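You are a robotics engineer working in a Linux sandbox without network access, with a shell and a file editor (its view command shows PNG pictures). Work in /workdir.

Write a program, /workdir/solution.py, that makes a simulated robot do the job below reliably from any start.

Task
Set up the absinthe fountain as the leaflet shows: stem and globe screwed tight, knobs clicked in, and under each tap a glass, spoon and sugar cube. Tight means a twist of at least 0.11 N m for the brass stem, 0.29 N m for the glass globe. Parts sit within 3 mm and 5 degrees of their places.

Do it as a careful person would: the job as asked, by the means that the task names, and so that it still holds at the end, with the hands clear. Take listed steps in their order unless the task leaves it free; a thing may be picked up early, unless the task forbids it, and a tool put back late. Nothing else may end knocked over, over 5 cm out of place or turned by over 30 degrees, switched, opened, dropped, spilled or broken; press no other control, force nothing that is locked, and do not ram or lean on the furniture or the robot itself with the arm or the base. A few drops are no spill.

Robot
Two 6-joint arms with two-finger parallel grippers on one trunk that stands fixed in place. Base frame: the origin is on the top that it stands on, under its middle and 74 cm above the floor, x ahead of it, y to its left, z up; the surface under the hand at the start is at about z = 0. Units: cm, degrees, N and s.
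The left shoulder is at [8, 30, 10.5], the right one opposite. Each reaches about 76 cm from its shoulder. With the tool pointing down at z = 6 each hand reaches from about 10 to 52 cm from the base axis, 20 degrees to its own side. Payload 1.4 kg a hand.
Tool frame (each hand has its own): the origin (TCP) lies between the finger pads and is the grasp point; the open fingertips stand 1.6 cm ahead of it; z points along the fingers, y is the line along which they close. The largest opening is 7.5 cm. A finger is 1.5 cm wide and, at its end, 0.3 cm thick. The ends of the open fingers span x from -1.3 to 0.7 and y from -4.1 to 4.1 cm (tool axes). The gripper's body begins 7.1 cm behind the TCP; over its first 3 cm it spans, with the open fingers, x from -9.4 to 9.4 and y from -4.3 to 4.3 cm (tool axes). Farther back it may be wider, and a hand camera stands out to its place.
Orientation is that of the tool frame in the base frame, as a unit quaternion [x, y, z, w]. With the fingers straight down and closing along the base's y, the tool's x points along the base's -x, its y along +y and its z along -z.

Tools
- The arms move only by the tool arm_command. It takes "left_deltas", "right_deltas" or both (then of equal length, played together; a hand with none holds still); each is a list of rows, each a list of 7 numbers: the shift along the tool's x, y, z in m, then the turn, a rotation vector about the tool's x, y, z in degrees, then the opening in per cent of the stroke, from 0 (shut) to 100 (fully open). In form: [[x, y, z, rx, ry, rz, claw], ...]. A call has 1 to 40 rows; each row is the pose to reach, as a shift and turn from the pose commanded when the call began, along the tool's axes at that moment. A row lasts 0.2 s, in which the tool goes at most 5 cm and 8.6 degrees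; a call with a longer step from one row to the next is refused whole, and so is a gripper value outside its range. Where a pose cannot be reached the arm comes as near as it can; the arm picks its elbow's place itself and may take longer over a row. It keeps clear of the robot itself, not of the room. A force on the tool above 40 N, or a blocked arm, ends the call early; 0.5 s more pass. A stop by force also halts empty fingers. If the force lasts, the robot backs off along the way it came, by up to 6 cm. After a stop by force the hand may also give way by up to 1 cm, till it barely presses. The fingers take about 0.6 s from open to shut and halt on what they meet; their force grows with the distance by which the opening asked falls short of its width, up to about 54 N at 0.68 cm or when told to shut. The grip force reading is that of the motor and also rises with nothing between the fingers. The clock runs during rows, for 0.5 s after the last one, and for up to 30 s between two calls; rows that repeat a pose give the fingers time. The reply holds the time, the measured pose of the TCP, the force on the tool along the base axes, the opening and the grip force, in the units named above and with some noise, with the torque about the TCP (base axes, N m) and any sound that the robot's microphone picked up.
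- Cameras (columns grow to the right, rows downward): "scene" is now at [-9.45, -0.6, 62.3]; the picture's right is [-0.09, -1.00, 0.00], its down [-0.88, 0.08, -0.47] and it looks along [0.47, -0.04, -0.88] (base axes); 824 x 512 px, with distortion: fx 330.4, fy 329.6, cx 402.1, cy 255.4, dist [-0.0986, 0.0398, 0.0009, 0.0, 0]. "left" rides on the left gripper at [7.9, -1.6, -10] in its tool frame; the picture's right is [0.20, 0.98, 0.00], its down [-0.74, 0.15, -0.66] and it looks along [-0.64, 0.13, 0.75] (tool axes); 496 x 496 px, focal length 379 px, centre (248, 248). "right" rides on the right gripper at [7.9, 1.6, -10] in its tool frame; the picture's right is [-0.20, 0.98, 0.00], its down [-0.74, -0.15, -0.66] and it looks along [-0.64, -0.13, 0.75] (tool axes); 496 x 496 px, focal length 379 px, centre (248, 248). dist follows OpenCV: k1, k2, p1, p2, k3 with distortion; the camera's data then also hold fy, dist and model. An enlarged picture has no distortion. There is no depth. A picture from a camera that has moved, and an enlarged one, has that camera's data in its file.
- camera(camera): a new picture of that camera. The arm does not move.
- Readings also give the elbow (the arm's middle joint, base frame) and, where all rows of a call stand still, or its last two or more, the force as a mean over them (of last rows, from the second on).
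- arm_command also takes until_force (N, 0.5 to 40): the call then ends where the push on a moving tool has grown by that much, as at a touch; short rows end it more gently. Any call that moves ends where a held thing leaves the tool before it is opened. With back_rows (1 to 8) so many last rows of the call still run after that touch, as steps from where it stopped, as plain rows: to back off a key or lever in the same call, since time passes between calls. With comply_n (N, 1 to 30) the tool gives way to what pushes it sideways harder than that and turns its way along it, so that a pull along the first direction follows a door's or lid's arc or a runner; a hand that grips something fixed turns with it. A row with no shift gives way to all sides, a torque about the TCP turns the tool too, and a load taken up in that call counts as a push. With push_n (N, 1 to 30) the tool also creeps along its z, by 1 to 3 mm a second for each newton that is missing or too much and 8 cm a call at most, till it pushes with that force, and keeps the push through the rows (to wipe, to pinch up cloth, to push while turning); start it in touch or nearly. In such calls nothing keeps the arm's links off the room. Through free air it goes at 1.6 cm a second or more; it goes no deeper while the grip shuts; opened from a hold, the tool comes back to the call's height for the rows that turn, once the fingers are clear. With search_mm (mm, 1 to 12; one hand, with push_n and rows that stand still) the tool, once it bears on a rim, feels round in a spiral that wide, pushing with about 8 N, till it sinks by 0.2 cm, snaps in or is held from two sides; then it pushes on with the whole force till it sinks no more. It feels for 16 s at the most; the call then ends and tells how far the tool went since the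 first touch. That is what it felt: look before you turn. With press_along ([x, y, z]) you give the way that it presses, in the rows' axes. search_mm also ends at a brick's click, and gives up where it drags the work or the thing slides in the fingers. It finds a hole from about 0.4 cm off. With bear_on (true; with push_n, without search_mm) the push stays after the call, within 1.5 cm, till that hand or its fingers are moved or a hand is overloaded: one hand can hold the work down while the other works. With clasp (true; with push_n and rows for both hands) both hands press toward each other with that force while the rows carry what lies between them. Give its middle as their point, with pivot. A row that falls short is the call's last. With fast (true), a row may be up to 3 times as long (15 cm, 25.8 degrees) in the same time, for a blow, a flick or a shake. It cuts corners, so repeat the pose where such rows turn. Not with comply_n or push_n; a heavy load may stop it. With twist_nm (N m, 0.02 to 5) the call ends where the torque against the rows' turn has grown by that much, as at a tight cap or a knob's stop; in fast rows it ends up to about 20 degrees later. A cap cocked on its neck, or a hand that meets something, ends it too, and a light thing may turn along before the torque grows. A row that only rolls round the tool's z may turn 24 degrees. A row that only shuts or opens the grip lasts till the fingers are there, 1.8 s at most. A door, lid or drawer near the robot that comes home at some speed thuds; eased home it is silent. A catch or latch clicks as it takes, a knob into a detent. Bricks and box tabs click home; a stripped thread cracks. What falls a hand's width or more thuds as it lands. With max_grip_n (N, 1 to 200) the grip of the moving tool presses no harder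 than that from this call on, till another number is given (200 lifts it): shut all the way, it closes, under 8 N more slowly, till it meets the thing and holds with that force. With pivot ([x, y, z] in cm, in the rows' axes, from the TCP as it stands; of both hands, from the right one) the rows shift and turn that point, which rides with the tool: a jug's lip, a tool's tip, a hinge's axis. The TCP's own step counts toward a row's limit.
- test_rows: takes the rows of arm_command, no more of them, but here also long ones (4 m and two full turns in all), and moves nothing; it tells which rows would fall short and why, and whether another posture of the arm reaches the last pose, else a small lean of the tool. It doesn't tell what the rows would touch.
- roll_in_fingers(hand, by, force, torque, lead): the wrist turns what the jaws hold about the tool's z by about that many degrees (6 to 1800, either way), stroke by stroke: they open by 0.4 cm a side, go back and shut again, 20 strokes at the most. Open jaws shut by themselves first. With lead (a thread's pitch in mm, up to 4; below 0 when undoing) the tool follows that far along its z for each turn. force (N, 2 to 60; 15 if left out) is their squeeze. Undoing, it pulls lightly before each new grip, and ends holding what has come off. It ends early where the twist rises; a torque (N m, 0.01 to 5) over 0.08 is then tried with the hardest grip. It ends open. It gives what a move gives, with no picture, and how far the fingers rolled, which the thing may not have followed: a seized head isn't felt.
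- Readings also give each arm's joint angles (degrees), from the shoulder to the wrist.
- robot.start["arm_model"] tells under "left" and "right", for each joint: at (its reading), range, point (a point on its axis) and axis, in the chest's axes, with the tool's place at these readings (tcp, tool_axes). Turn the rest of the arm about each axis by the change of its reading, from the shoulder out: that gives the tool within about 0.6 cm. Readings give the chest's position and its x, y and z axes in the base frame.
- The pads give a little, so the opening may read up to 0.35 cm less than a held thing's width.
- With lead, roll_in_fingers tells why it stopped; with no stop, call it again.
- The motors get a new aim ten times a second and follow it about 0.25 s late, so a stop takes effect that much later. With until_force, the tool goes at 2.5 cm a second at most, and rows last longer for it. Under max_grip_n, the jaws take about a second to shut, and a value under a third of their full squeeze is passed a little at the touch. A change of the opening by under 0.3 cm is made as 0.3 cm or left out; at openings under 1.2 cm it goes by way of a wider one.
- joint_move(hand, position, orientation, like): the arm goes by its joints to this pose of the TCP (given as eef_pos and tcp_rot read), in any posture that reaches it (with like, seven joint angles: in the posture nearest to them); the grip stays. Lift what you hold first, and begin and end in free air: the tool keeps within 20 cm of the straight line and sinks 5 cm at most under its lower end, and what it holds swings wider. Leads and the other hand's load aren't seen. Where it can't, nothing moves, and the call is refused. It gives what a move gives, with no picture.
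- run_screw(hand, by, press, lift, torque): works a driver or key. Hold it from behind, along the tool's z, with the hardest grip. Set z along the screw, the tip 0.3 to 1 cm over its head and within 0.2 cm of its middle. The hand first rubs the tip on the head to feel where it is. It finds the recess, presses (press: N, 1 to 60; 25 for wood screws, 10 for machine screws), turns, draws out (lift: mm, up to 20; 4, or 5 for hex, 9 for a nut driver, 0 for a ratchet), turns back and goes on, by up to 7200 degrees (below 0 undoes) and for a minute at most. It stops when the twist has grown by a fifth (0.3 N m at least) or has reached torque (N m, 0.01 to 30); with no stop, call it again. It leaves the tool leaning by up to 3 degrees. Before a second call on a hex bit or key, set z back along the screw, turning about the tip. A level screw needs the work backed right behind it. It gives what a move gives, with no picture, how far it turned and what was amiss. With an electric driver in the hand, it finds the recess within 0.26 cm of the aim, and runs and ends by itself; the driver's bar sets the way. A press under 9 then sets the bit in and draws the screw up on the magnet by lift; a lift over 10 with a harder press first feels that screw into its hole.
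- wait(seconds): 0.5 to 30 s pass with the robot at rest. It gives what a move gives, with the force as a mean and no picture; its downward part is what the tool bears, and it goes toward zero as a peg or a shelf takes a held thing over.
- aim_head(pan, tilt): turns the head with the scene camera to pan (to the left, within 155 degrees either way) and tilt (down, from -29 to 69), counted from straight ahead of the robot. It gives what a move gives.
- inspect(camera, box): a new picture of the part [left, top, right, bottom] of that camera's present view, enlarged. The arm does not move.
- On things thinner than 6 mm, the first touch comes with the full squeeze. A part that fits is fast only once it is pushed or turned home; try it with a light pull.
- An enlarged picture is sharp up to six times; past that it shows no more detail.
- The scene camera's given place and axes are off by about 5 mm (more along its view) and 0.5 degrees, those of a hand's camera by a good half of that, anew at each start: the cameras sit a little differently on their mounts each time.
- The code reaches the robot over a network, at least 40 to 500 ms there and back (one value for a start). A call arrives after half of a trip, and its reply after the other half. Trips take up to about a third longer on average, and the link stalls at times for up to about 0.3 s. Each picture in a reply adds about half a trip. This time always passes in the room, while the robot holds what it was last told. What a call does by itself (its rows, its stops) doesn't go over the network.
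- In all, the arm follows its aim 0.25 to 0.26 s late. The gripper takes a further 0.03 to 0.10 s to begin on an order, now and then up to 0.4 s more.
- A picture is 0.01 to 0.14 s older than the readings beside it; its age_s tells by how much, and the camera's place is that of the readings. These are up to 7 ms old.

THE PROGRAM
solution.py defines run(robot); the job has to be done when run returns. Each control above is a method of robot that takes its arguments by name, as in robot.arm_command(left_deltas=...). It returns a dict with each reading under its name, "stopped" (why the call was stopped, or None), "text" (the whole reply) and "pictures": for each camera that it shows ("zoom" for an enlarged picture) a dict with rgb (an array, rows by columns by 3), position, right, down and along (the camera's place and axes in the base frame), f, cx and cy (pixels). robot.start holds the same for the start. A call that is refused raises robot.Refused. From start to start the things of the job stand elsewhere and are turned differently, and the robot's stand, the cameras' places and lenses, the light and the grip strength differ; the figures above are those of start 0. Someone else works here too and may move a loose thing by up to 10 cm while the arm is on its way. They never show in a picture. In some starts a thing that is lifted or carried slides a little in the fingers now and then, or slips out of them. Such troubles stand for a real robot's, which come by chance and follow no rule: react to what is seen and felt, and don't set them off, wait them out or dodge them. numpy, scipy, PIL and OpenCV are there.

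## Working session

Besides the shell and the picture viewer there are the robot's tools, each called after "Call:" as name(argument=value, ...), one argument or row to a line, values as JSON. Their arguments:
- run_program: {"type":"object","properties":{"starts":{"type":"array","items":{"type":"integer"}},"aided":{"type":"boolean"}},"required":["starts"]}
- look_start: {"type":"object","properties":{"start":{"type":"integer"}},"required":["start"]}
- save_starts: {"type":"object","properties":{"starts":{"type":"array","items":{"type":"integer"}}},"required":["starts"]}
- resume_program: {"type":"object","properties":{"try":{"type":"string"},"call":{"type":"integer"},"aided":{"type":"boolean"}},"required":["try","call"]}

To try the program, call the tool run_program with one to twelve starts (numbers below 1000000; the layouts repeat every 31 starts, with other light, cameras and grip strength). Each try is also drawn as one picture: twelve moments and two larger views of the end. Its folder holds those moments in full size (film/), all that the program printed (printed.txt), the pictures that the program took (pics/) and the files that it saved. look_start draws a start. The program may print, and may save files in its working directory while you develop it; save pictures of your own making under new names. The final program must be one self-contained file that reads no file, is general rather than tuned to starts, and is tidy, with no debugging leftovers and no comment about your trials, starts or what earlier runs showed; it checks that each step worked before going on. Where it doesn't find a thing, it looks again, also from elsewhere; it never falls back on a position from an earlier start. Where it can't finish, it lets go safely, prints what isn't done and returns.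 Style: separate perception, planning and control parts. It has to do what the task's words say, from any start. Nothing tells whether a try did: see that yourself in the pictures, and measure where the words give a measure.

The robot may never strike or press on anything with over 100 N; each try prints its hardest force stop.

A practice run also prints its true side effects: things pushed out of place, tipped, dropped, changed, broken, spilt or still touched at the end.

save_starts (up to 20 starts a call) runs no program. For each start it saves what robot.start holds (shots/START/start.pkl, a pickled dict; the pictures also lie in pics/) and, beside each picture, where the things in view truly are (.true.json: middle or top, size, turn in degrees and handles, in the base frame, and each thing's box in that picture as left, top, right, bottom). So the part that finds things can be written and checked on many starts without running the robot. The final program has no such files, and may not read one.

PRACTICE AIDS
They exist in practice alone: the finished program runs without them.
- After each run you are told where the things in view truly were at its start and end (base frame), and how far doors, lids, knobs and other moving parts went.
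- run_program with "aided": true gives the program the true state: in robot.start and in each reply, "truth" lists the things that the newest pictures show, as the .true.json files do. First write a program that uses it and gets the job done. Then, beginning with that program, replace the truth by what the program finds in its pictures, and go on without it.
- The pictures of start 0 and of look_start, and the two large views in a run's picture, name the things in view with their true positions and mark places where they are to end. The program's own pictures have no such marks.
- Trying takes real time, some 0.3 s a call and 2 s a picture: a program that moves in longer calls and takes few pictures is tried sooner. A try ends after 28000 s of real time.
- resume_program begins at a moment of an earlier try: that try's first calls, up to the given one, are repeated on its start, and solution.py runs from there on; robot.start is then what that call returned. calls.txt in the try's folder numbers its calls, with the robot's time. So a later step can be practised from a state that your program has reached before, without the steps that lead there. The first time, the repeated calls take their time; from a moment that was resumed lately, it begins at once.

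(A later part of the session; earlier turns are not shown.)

```bash
cd /workdir && ls && wc -l src/*.py && cat src/00_head.py src/10_geometry.py src/20_shapes.py
```

```text
build.py
chk.py
data
dev.py
exp
hist.sh
lg.sh
mont.py
pics
pn.py
py
resume.txt
resume_n.txt
runs
shots
show_truth.py
solution.py
src
start0
t.png
    18 src/00_head.py
    99 src/10_geometry.py
   406 src/20_shapes.py
   387 src/30_vision.py
   174 src/35_search.py
   170 src/40_arm.py
   160 src/45_room.py
   318 src/47_grasps.py
   136 src/48_places.py
   214 src/50_rig.py
   185 src/52_scout.py
   397 src/55_hands.py
   348 src/60_job.py
    87 src/kin0.py
  3099 total
"""Sets up the absinthe fountain with a two-armed robot.

The file has five parts: geometry, the shapes of the things, perception (outlines of known
shapes fitted to pictures), planning (kinematics, clearance, grasps, paths) and control (moves
steered by the cameras), followed by the leaflet's steps. Units are cm, degrees and N.
"""
import collections
import contextlib
import copy
import functools
import itertools
import math

import cv2
import numpy as np
from scipy.sparse.csgraph import dijkstra
from scipy.spatial import ConvexHull
from scipy.spatial.transform import Rotation


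# ------------------------------------------------------------------------------------------------
# Geometry
# ------------------------------------------------------------------------------------------------

UP = np.array([0.0, 0.0, 1.0])


def spin(axis, degrees):
    """4x4 turn about coordinate axis 0, 1 or 2; an array of angles gives an array of turns."""
    angle = np.radians(degrees)
    i, j = (axis + 1) % 3, (axis + 2) % 3
    T = np.zeros(np.shape(angle) + (4, 4))
    T[..., axis, axis] = T[..., 3, 3] = 1
    T[..., i, i] = T[..., j, j] = np.cos(angle)
    T[..., j, i] = np.sin(angle)
    T[..., i, j] = -np.sin(angle)
    return T


def rot_x(degrees):
    return spin(0, degrees)


def rot_y(degrees):
    return spin(1, degrees)


def rot_z(degrees):
    return spin(2, degrees)


def shift(x, y, z):
    T = np.zeros(np.broadcast(x, y, z).shape + (4, 4)) + np.eye(4)
    T[..., 0, 3], T[..., 1, 3], T[..., 2, 3] = x, y, z
    return T


def pose_of(rotation, position):
    T = np.eye(4)
    T[:3, :3], T[:3, 3] = rotation, position
    return T


def inverse(T):
    return np.linalg.inv(T)


def apply(T, points):
    """Carries points by one pose or by a stack of poses."""
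    points = np.asarray(points, float)
    if T.ndim == 2:
        return points @ T[:3, :3].T + T[:3, 3]
    return points @ np.swapaxes(T[..., :3, :3], -1, -2) + T[..., None, :3, 3]


def from_twist(twist):
    """Pose from a shift and a rotation vector in radians."""
    return pose_of(cv2.Rodrigues(np.array(twist[3:], float))[0], twist[:3])


def to_twist(T):
    return np.concatenate([T[:3, 3], Rotation.from_matrix(T[:3, :3]).as_rotvec()])


def gap(A, B):
    """Distance and angle between two poses."""
    cosine = (np.sum(A[:3, :3] * B[:3, :3]) - 1) / 2
    return norm(A[:3, 3] - B[:3, 3]), math.degrees(math.acos(min(1.0, max(-1.0, cosine))))


def norm(v):
    return np.linalg.norm(v, axis=-1)


def unit(v):
    v = np.asarray(v, float)
    return v / np.maximum(norm(v), 1e-12)[..., None]


def wrap(degrees, period=360):
    return (degrees + period / 2) % period - period / 2


def heading(v):
    return math.degrees(math.atan2(v[1], v[0]))


def lean(T):
    """Angle between a pose's z axis and the vertical."""
    return math.degrees(math.acos(min(1.0, max(-1.0, T[2, 2]))))


def straight(A, B, step=2.0, turn=6.0):
    """Poses along the straight way from A (left out) to B."""
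    twist = to_twist(inverse(A) @ B)
    count = int(max(norm(twist[:3]) / step, math.degrees(norm(twist[3:])) / turn)) + 1
    return [A @ from_twist(twist * i / count) for i in range(1, count + 1)]


# ------------------------------------------------------------------------------------------------
# Shapes
# ------------------------------------------------------------------------------------------------

# How the inside of an outline differs from what lies round it, as weights on log(R, G, B).
# Without weights it may be lighter or darker.
TINTS = {
    "none": (0.0, 0.0, 0.0),
    "brass": (0.45, 0.45, -0.9),
    "green": (-0.75, 0.85, -0.1),
    "white": (0.0, 0.35, 0.65),
    "sugar": (0.0, 0.0, 0.0),
    "steel": (-0.7, 0.1, 0.9),
    "clear": (-0.8, 0.0, 0.8),
    "dark": (-0.6, -0.4, -0.1),
    "wood": (0.7, 0.4, -0.4),
}
TINT_INDEX = {name: i for i, name in enumerate(TINTS)}
TINT_TABLE = np.array(list(TINTS.values()))
COMPASS = unit([way for way in itertools.product((-1, 0, 1), repeat=3) if any(way)])


class Convex:
    """A convex solid, kept as half spaces."""

    def __init__(self, points, clear=False):
        hull, self.clear = ConvexHull(points), clear
        self.corners = hull.points[hull.vertices]
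        self.planes = np.unique(hull.equations.round(4), axis=0)
        bevels = np.column_stack([COMPASS, -(self.corners @ COMPASS.T).max(0)])
        self.bevelled = np.vstack([self.planes, bevels]).T
        self.centre = (self.corners.min(0) + self.corners.max(0)) / 2
        self.radius = norm(self.corners - self.centre).max()

    def hides(self, points, eye):
        """Which of the points lie behind this solid as seen from the eye."""
        rays = eye - points
        along = np.clip(((self.centre - points) * rays).sum(1) / (rays * rays).sum(1), 0, 1)
        hidden = norm(points + along[:, None] * rays - self.centre) < self.radius
        if hidden.any():
            height = points[hidden] @ self.planes[:, :3].T + self.planes[:, 3] + 0.03
            rate = rays[hidden] @ self.planes[:, :3].T
            rate[np.abs(rate) < 1e-9] = 1e-9
            enter = np.where(rate < 0, -height / rate, 0).max(1)
            leave = np.where(rate > 0, -height / rate, 1).min(1)
            hidden[hidden] = np.maximum(enter, 0) < np.minimum(leave, 1)
        return hidden


def box_corners(x, y, z):
    return np.array(list(itertools.product(x, y, z)), float)


def rod(a, b, radius, far_radius=None, sides=10):
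    """Corners of a many-sided rod from a to b."""
    a, b = np.array(a, float), np.array(b, float)
    axis = unit(b - a)
    u = unit(np.cross(axis, [1, 0, 0] if abs(axis[0]) < 0.9 else [0, 1, 0]))
    angle = np.arange(sides) * 2 * np.pi / sides
    ring = np.outer(np.cos(angle), u) + np.outer(np.sin(angle), np.cross(axis, u))
    return np.vstack([a + radius * ring, b + (radius if far_radius is None else far_radius) * ring])


class Shape:
    """A rigid shape: its edges, its turned surfaces and the convex solids that fill it."""

    def __init__(self, spacing=0.12):
        self.spacing = spacing
        self.edges = np.zeros((0, 14))   # point, tangent, two face normals, tint, kind
        self.lathes = []
        self.solids = []

    def _add_edges(self, points, tangent, first, second, tint, kind):
        columns = [np.broadcast_to(c, points.shape) for c in (points, tangent, first, second)]
        tail = np.broadcast_to([TINT_INDEX[tint], kind], (len(points), 2))
        self.edges = np.vstack([self.edges, np.hstack(columns + [tail])])

    def _add_line(self, a, b, first, second, tint, kind):
        count = round(norm(b - a) / self.spacing)
        if count:
            share = (np.arange(count)[:, None] + 0.5) / count
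            self._add_edges(a + share * (b - a), unit(b - a), first, second, tint, kind)

    def solid(self, points, clear=False):
        self.solids.append(Convex(points, clear))
        return self

    def lathe(self, profile, tint, at=np.eye(4), filled=True, ends=True):
        """A turned surface. The (radius, height) profile runs upward along the outside."""
        profile = np.array(profile, float)
        self.lathes.append((profile, at, TINT_INDEX[tint]))
        steps = unit(np.diff(profile, axis=0))
        normals = np.column_stack([steps[:, 1], -steps[:, 0]])
        for i in range(1, len(profile) - 1) if ends else ():
            (radius, height), before, after = profile[i], normals[i - 1], normals[i]
            convex = before[0] * after[1] - before[1] * after[0] > 0
            sharp = before @ after < math.cos(math.radians(50))
            angle = np.linspace(0, 2 * np.pi, max(12, int(6.3 * radius / self.spacing)), False)
            out = np.column_stack([np.cos(angle), np.sin(angle), 0 * angle])
            turned = [v @ at[:3, :3].T for v in (np.cross(UP, out), before[0] * out + before[1] * UP,
                                                 after[0] * out + after[1] * UP)]
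            if convex or sharp:
                self._add_edges(apply(at, radius * out + height * UP), *turned, tint,
                                convex + 2 * sharp)
        for (r0, z0), (r1, z1) in zip(profile, profile[1:]) if filled else ():
            if z1 > z0 + 0.05:
                self.solid(apply(at, rod([0, 0, z0], [0, 0, z1], max(r0, 0.01), max(r1, 0.01), 12)), tint == "clear")
        return self

    def plate(self, outline, low, high, tint):
        """A flat piece with a counter-clockwise outline, or a slot with a clockwise one."""
        ring = np.column_stack([outline, np.zeros(len(outline))])
        sides = np.cross(unit(np.roll(ring, -1, 0) - ring), UP)
        for a, b, side, before in zip(ring, np.roll(ring, -1, 0), sides, np.roll(sides, 1, 0)):
            self._add_line(a + high * UP, b + high * UP, side, UP, tint, 3)
            self._add_line(a + low * UP, b + low * UP, side, -UP, tint, 3)
            self._add_line(a + low * UP, a + high * UP, side, before, tint, 3)
        return self

    def block(self, points, tint):
        """The convex body round the points."""
        hull = ConvexHull(points)
        for i, (corners, others) in enumerate(zip(hull.simplices, hull.neighbors)):
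            for k, j in enumerate(others):
                first, second = hull.equations[i, :3], hull.equations[j, :3]
                if j > i and first @ second < 0.9999:
                    a, b = hull.points[np.delete(corners, k)]
                    self._add_line(a, b, first, second, tint, 1 + 2 * (first @ second < 0.6))
        return self.solid(points)

    def loft(self, sections, tint):
        """A body through counter-clockwise cross sections, given from its root to its free end."""
        sections = np.array(sections, float)
        for low, high in zip(sections, sections[1:]):
            across = np.roll(low + high, -1, 0) - (low + high)
            sides = unit(np.cross(across, high - low + np.roll(high - low, -1, 0)))
            for a, b, side, before in zip(low, high, sides, np.roll(sides, 1, 0)):
                self._add_line(a, b, side, before, tint, 1)
            self.solid(np.vstack([low, high]))
        for a, b, side in zip(high, np.roll(high, -1, 0), sides):
            self._add_line(a, b, side, UP, tint, 1)
        return self

    def corners(self):
        return np.vstack([solid.corners for solid in self.solids])

    def bounds(self):
        return np.array([self.corners.min(0), self.corners.max(0)])

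    def skin(self):
        """Points spread thinly through the shape."""
        points = np.vstack([self.corners] + [(s.corners[:, None] * k + s.corners * (1 - k)).reshape(-1, 3)
                                             for s in self.solids for k in (0.25, 0.5)])
        cell = max(0.8, min(self.bounds[1] - self.bounds[0]) / 4)
        return points[np.unique(np.round(points / cell), axis=0, return_index=True)[1]]

    def distance(self, points):
        """From points to the shape; never more than the true distance, and below zero inside."""
        return np.min([(points @ s.bevelled[:3] + s.bevelled[3]).max(-1) for s in self.solids], 0)

    def outline(self, eye):
        """Edges as seen from the eye: points, tangents, outward ways, tints, and which are rims."""
        e = self.edges
        sight = eye - e[:, :3]
        first, second = (sight * e[:, 6:9]).sum(1) > 0, (sight * e[:, 9:12]).sum(1) > 0
        rim = (first != second) & (e[:, 13] % 2 == 1)
        keep = rim | (first & second & (e[:, 13] >= 2))
        e = e[keep]
        rows = [np.column_stack([e[:, :6], e[:, 6:9] + e[:, 9:12], e[:, 12], rim[keep]])]
        for profile, at, tint in self.lathes:
            x, y, z = apply(inverse(at), eye)
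            for a, b in zip(profile, profile[1:]):
                count = round(norm(b - a) / self.spacing)
                nr, nz = unit([b[1] - a[1], a[0] - b[0]])
                if not count or nr < 0.05:
                    continue
                cosine = (a[0] - nz / nr * (z - a[1])) / max(math.hypot(x, y), 1e-6)
                for side in (1, -1) if abs(cosine) < 1 else ():
                    angle = math.atan2(y, x) + side * math.acos(cosine)
                    plane = np.array([[math.cos(angle), math.sin(angle), 0], UP]) @ at[:3, :3].T
                    row = np.empty((count, 11))
                    share = (np.arange(count)[:, None] + 0.5) / count
                    row[:, :3] = (a + share * (b - a)) @ plane + at[:3, 3]
                    row[:, 3:] = [*(unit(b - a) @ plane), *(np.array([nr, nz]) @ plane), tint, 1]
                    rows.append(row)
        return np.vstack(rows)


def mirrored(half):
    """Counter-clockwise outline from its right half, given from the bottom up."""
    return half + [(-x, y) for x, y in reversed(half)]


def rounded_box(x, y, z, radius):
    inner = box_corners(*[(a + radius, b - radius) for a, b in (x, y, z)])
    return (inner[:, None] + radius * COMPASS).reshape(-1, 3)


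SLAB_TOP, BOSS_TOP, STUD_TOP = 2.12, 4.0, 5.1  # heights on the base
RING_X = 9.8                                   # rings, from the base's middle
STEM_COLLAR, STEM_TOP = 12.25, 16.3
HUB_HEIGHT, SOCKET_X, SOCKET_TOP = 3.0, 7.5, 2.4
KNOB_PIN, KNOB_HEIGHT = 1.4, 3.6
GLASS_HEIGHT, GLOBE_HEIGHT, LID_PLUG = 10.05, 11.2, 0.7
SPOON_THICKNESS, CUBE_SIZE = 0.2, 1.6
REST_HEIGHT, DISH_FLOOR = 1.6, 0.4


def base_shape():
    top = SLAB_TOP
    shape = Shape(0.2).block(rounded_box((-14, 14), (-5.75, 5.75), (0.3, top), 0.2), "white")
    shape.lathe([(0, top), (3.58, top), (3.58, 2.4), (1.82, 3.18), (1.6, BOSS_TOP), (0, BOSS_TOP)], "brass")
    shape.lathe([(0.35, BOSS_TOP), (0.35, STUD_TOP), (0, STUD_TOP)], "brass")
    for x in (-RING_X, RING_X):
        shape.lathe([(2.9, top), (3.2, top), (3.2, 2.5), (2.9, 2.5), (2.9, top), (3.2, top)], "brass",
                    shift(x, 0, 0), filled=False)
    return shape


def stem_shape():
    return Shape().lathe([(0, 0), (1.58, 0), (1.49, 1.35), (0.89, 2.25), (1.22, 5.1), (1.21, 9.5),
                          (0.88, 11.05), (1.47, 11.77), (1.47, STEM_COLLAR), (0.58, STEM_COLLAR),
                          (0.58, 15.1), (0.36, 15.25), (0.36, STEM_TOP), (0, STEM_TOP)], "brass")


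def crossarm_shape():
    shape = Shape().lathe([(0, 0), (1.64, 0), (1.64, HUB_HEIGHT), (0.61, HUB_HEIGHT), (0.61, 2.5)], "brass")
    for turn in (rot_z(0), rot_z(180)):
        shape.lathe([(0, 0.2), (0.55, 0.2), (0.99, 0.6), (0.99, SOCKET_TOP), (0.46, SOCKET_TOP),
                     (0.46, 2)], "brass", turn @ shift(SOCKET_X, 0, 0))
        tube = turn @ shift(0, 0, 1.2) @ rot_y(90)
        shape.lathe([(0.48, 1.6), (0.48, SOCKET_X - 1)], "brass", tube, ends=False)
        shape.lathe([(0.28, SOCKET_X + 1), (0.28, 9.5)], "brass", tube, ends=False)
        shape.lathe([(0, 0.25), (0.28, 0.25), (0.28, 0.9)], "brass", turn @ shift(RING_X, 0, 0))
    return shape


def knob_shape():
    shape = Shape(0.06)
    shape.lathe([(0, 0), (0.28, 0), (0.38, 0.17), (0.38, KNOB_PIN), (0.78, KNOB_PIN), (0.78, 1.8),
                 (0.7, 1.8)], "brass")
    return shape.lathe([(0.7, 1.8), (0.87, 2.15), (0.86, 3.3), (0.65, 3.55), (0, KNOB_HEIGHT)], "green")


def glass_shape():
    return Shape().lathe([(0, 0), (2.48, 0), (2.48, 0.3), (0.76, 0.92), (0.72, 2.5), (1.18, 3.3),
                          (1.87, 4.1), (2.1, 5.5), (2.5, 7.8), (2.9, GLASS_HEIGHT),
                          (0, GLASS_HEIGHT)], "green")


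def globe_shape():
    shape = Shape().lathe([(0, 0), (2.1, 0), (1.84, 1.6), (1.5, 1.6)], "brass")
    shape.lathe([(1.84, 1.6), (3.1, 2.2), (3.9, 2.9), (4.34, 3.6), (4.77, 5.4), (4.71, 6.3), (4.16, 7.9),
                 (3.53, 8.53), (2.75, 9.07), (2.54, 9.35), (2.54, 9.7)], "clear")
    return shape.lathe([(2.5, 9.7), (2.66, 9.7), (2.66, GLOBE_HEIGHT), (0, GLOBE_HEIGHT)], "brass")


def lid_shape():
    return Shape(0.1).lathe([(0, 0), (2.22, 0), (2.22, LID_PLUG), (2.8, LID_PLUG), (2.8, 1.0),
                             (1.7, 1.7), (0.5, 2.1), (0.78, 2.55), (0.75, 3.5), (0.54, 3.8), (0, 3.8)],
                            "brass")


def spoon_shape():
    """The origin is under the middle of the slots; the tip points along y."""
    handle = [(0.3, -8.92), (0.54, -8.6), (0.4, -4.0)]
    blade = [(0.4, -4.0), (1.7, -3.1), (1.78, -2.7), (1.52, 2.4), (1.35, 2.8), (0.15, 4.17)]
    shape = Shape(0.1).plate(mirrored(handle + blade[1:]), 0, SPOON_THICKNESS, "steel")
    for x, y in itertools.product((-0.9, 0, 0.9), (-1.8, -0.1, 1.6)):
        slot = [(x - 0.13, y - 0.6), (x - 0.13, y + 0.6), (x + 0.13, y + 0.6), (x + 0.13, y - 0.6)]
        shape.plate(slot, SPOON_THICKNESS - 0.01, SPOON_THICKNESS, "none")
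    for half in (handle, blade):
        shape.solid([(x, y, z) for x, y in mirrored(half) for z in (0, SPOON_THICKNESS)])
    return shape


def cube_shape():
    return Shape(0.08).block(box_corners((-0.78, 0.78), (-0.78, 0.78), (0.02, 1.58)), "sugar")


def rest_shape():
    shape = Shape(0.15).block(box_corners((-3.4, 3.4), (-0.5, 0.5), (0, 0.8)), "wood")
    for x in (-3.9, 3.9):
        shape.block(box_corners((x - 0.5, x + 0.5), (-4.8, 4.8), (0, REST_HEIGHT)), "wood")
    return shape


def dish_shape():
    half = [(4.3, -3.35), (4.75, -3.2), (4.95, -2.7), (4.95, 2.7), (4.75, 3.2), (4.3, 3.35)]
    shape = Shape(0.15).plate(mirrored(half), 0.1, 0.7, "dark")
    shape.solid([(x, y, z) for x, y in mirrored(half) for z in (0.1, DISH_FLOOR)])
    for side in (1, -1):
        shape.solid(box_corners((-4.3, 4.3), (2.9 * side, 3.35 * side), (0.1, 0.7)))
        shape.solid(box_corners((4.5 * side, 4.95 * side), (-2.7, 2.7), (0.1, 0.7)))
    return shape


def leaflet_shape():
    """The board faces toward -x; the origin is under the middle of its lower edge."""
    shape = Shape(0.5).block([(x, y, z) for x, z in ((0, 0.2), (0.2, 0.1), (12.4, 26.5), (12.6, 26.4))
                              for y in (-21, 21)], "white")
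    return shape.solid([(x, y, z) for x, z in ((1, 0), (19.3, 0), (13, 26)) for y in (-20.8, 20.8)])


def pick_block_shape():
    """Only its top stands out from the table."""
    shape = Shape(0.25).plate(mirrored([(10, -2.25), (10, 2.25)]), 2.5, 2.6, "wood")
    return shape.solid(box_corners((-10, 10), (-2.25, 2.25), (2.5, 2.6)))


SHAPES = {"base": base_shape(), "stem": stem_shape(), "crossarm": crossarm_shape(),
          "knob": knob_shape(), "glass": glass_shape(), "globe": globe_shape(), "lid": lid_shape(),
          "spoon": spoon_shape(), "cube": cube_shape(), "rest": rest_shape(), "dish": dish_shape(),
          "block": Shape(0.15).block(box_corners((-5, 5), (-1.8, 1.8), (0, 2)), "wood"),
          "stand": Shape(0.3).block(box_corners((-13.5, 13.5), (-3.5, 3.5), (0, 3.2)), "dark"),
          "leaflet": leaflet_shape(), "pick block": pick_block_shape()}

# What is kept clear of round things that are larger than their outlines.
BULK = {"pick block": Shape().solid(box_corners((-10.3, 10.3), (-2.5, 2.5), (0, 2.6)))
        .solid(box_corners((-9, 9), (-1.2, 1.2), (2.6, 13.2)))}

PARTS = {"stem": 1, "glass": 2, "spoon": 2, "cube": 2, "crossarm": 1, "knob": 2, "globe": 1, "lid": 1}

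# The turns about its axis that leave each thing looking the same; round things go by ten degrees.
TURNS = {kind: rot_z(np.arange(0, 360, {"stem": 10, "glass": 10, "knob": 10, "globe": 10, "lid": 10, "cube": 90,
                                        "spoon": 360, "leaflet": 360}.get(kind, 180))) for kind in SHAPES}


def resting_poses(shape, leans):
    """Poses in which a shape lies on the table, on the faces of its hull nearest to these leans."""
    planes, poses = ConvexHull(shape.corners).equations, []
    for degrees in leans:
        down = -rot_y(degrees)[2, :3]
        down = planes[(planes[:, :3] @ down).argmax(), :3]
        pose = rot_y(math.degrees(math.atan2(math.hypot(*down[:2]), -down[2])))
        middle = apply(pose, shape.bounds.mean(0))
        poses.append(shift(-middle[0], -middle[1], -apply(pose, shape.corners)[:, 2].min()) @ pose)
    return poses


# How each thing may lie on the table; the first way is the usual one.
RESTS = {kind: [np.eye(4)] for kind in SHAPES} | {kind: resting_poses(SHAPES[kind], leans) for kind, leans in {
    "stem": (90, 0), "knob": (90,), "glass": (0, 90), "globe": (0, 60, 85, 120)}.items()}
RESTS["spoon"].insert(0, shift(0, 0, REST_HEIGHT))

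# The heights at which things lie on other things.
FLOORS = {"base": SLAB_TOP, "dish": DISH_FLOOR}

# Cross sections of a finger in the tool frame: z, the two limits of x, and the two limits of y
# counted from the gripping face.
FINGER = np.array([[-6.5, 0.78, -9.4, 0.6, 2.7], [-5, 0.78, -6.7, 0.42, 2.3], [-3, 0.79, -4.41, 0.19, 1.47],
                   [-1.5, 0.8, -3.08, 0.1, 0.8], [0, 0.76, -1.72, 0.01, 0.53], [1, 0.76, -0.85, 0, 0.34],
                   [1.6, 0.7, -0.35, 0.01, 0.28]])
OPENING = 7.5


@functools.cache
def fingers_shape(width):
    shape = Shape(0.1)
    for side in (1, -1):
        shape.loft([[(x, side * (width / 2 + y), z) for x, y in ((a, c), (a, d), (b, d), (b, c))][::side]
                    for z, a, b, c, d in FINGER[1:]], "dark")
    return shape


@functools.cache
def finger_balls(width):
    """Balls (x, y, z, radius) that fill both fingers."""
    balls = []
    for z in (1.45, 1.0, 0.5, -0.1, -0.9, -1.8, -2.9, -4.1, -5.2, -6.3):
        front, back, inner, outer = (np.interp(z, FINGER[:, 0], FINGER[:, i]) for i in range(1, 5))
        radius = (outer - inner) / 2
        for x in np.linspace(front - radius, back + radius, int((front - back) / (3.2 * radius)) + 1):
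            balls += [(x, side * (width / 2 + inner + radius), z, radius) for side in (1, -1)]
    return np.array(balls)


def hand_balls(side):
    """Balls that fill the gripper's body, its motor and its camera."""
    body = [(x, y, -7.8, 1.8) for x in (-8.2, -5.6, -3, -0.4) for y in (-4, -1.4, 1.4, 4)]
    motor = [(-4.4, 0, z, 3.6) for z in (-11.5, -14.5, -17.5, -20)] + [(-8.3, 0, -10.2, 2)]
    stalk = [(x, -0.15 * side * (x + 2), -12.3, 1.1) for x in (0.5, 2.8, 5.1)]
    return np.array(body + motor + stalk + [(8.7, -1.75 * side, -11.3, 2.5)])


PALM = Shape().solid(box_corners((-9.4, 0.9), (-5, 5), (-9, -6.2))).solid(rod((-4.4, 0, -9), (-4.4, 0, -20), 3.2))


def lens_mount_shape(side):
    shape = Shape().solid(rod((-1.6, 0, -12.5), (7, -1.5 * side, -12), 0.7))
    return shape.solid(rod((8.7, -1.75 * side, -13.2), (8.7, -1.75 * side, -9.8), 2))


# The links of an arm as rods in their own frames: link, one end, the other end, radius.
LINKS = [(1, (0, 0, 0), (0, 0, 26.4), 4.1), (2, (-6, 0, 3), (-6, 0, 24.5), 3.9),
         (2, (0, -1.7, 0), (0, 1.7, 0), 4.4), (2, (-6, -1.7, 1.5), (-6, 1.7, 1.5), 4.2),
         (3, (0, 0, 0), (0, 0, 7.4), 4.3), (3, (-4.5, 0, 6.6), (-8, 0, 7), 4.1)]
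# The robot keeps its hands out of this space round an arm's foot.
GUARD = (Shape().solid(rounded_box((-7, 5), (-11.2, 11.2), (-13, -3.5), 1))
         .solid(rod((0, 0, -5), (0, 0, 5), 6, sides=16)))
PEDESTAL = Shape().solid(rod((0, 0, -10.5), (0, 0, 4), 5.5))
```

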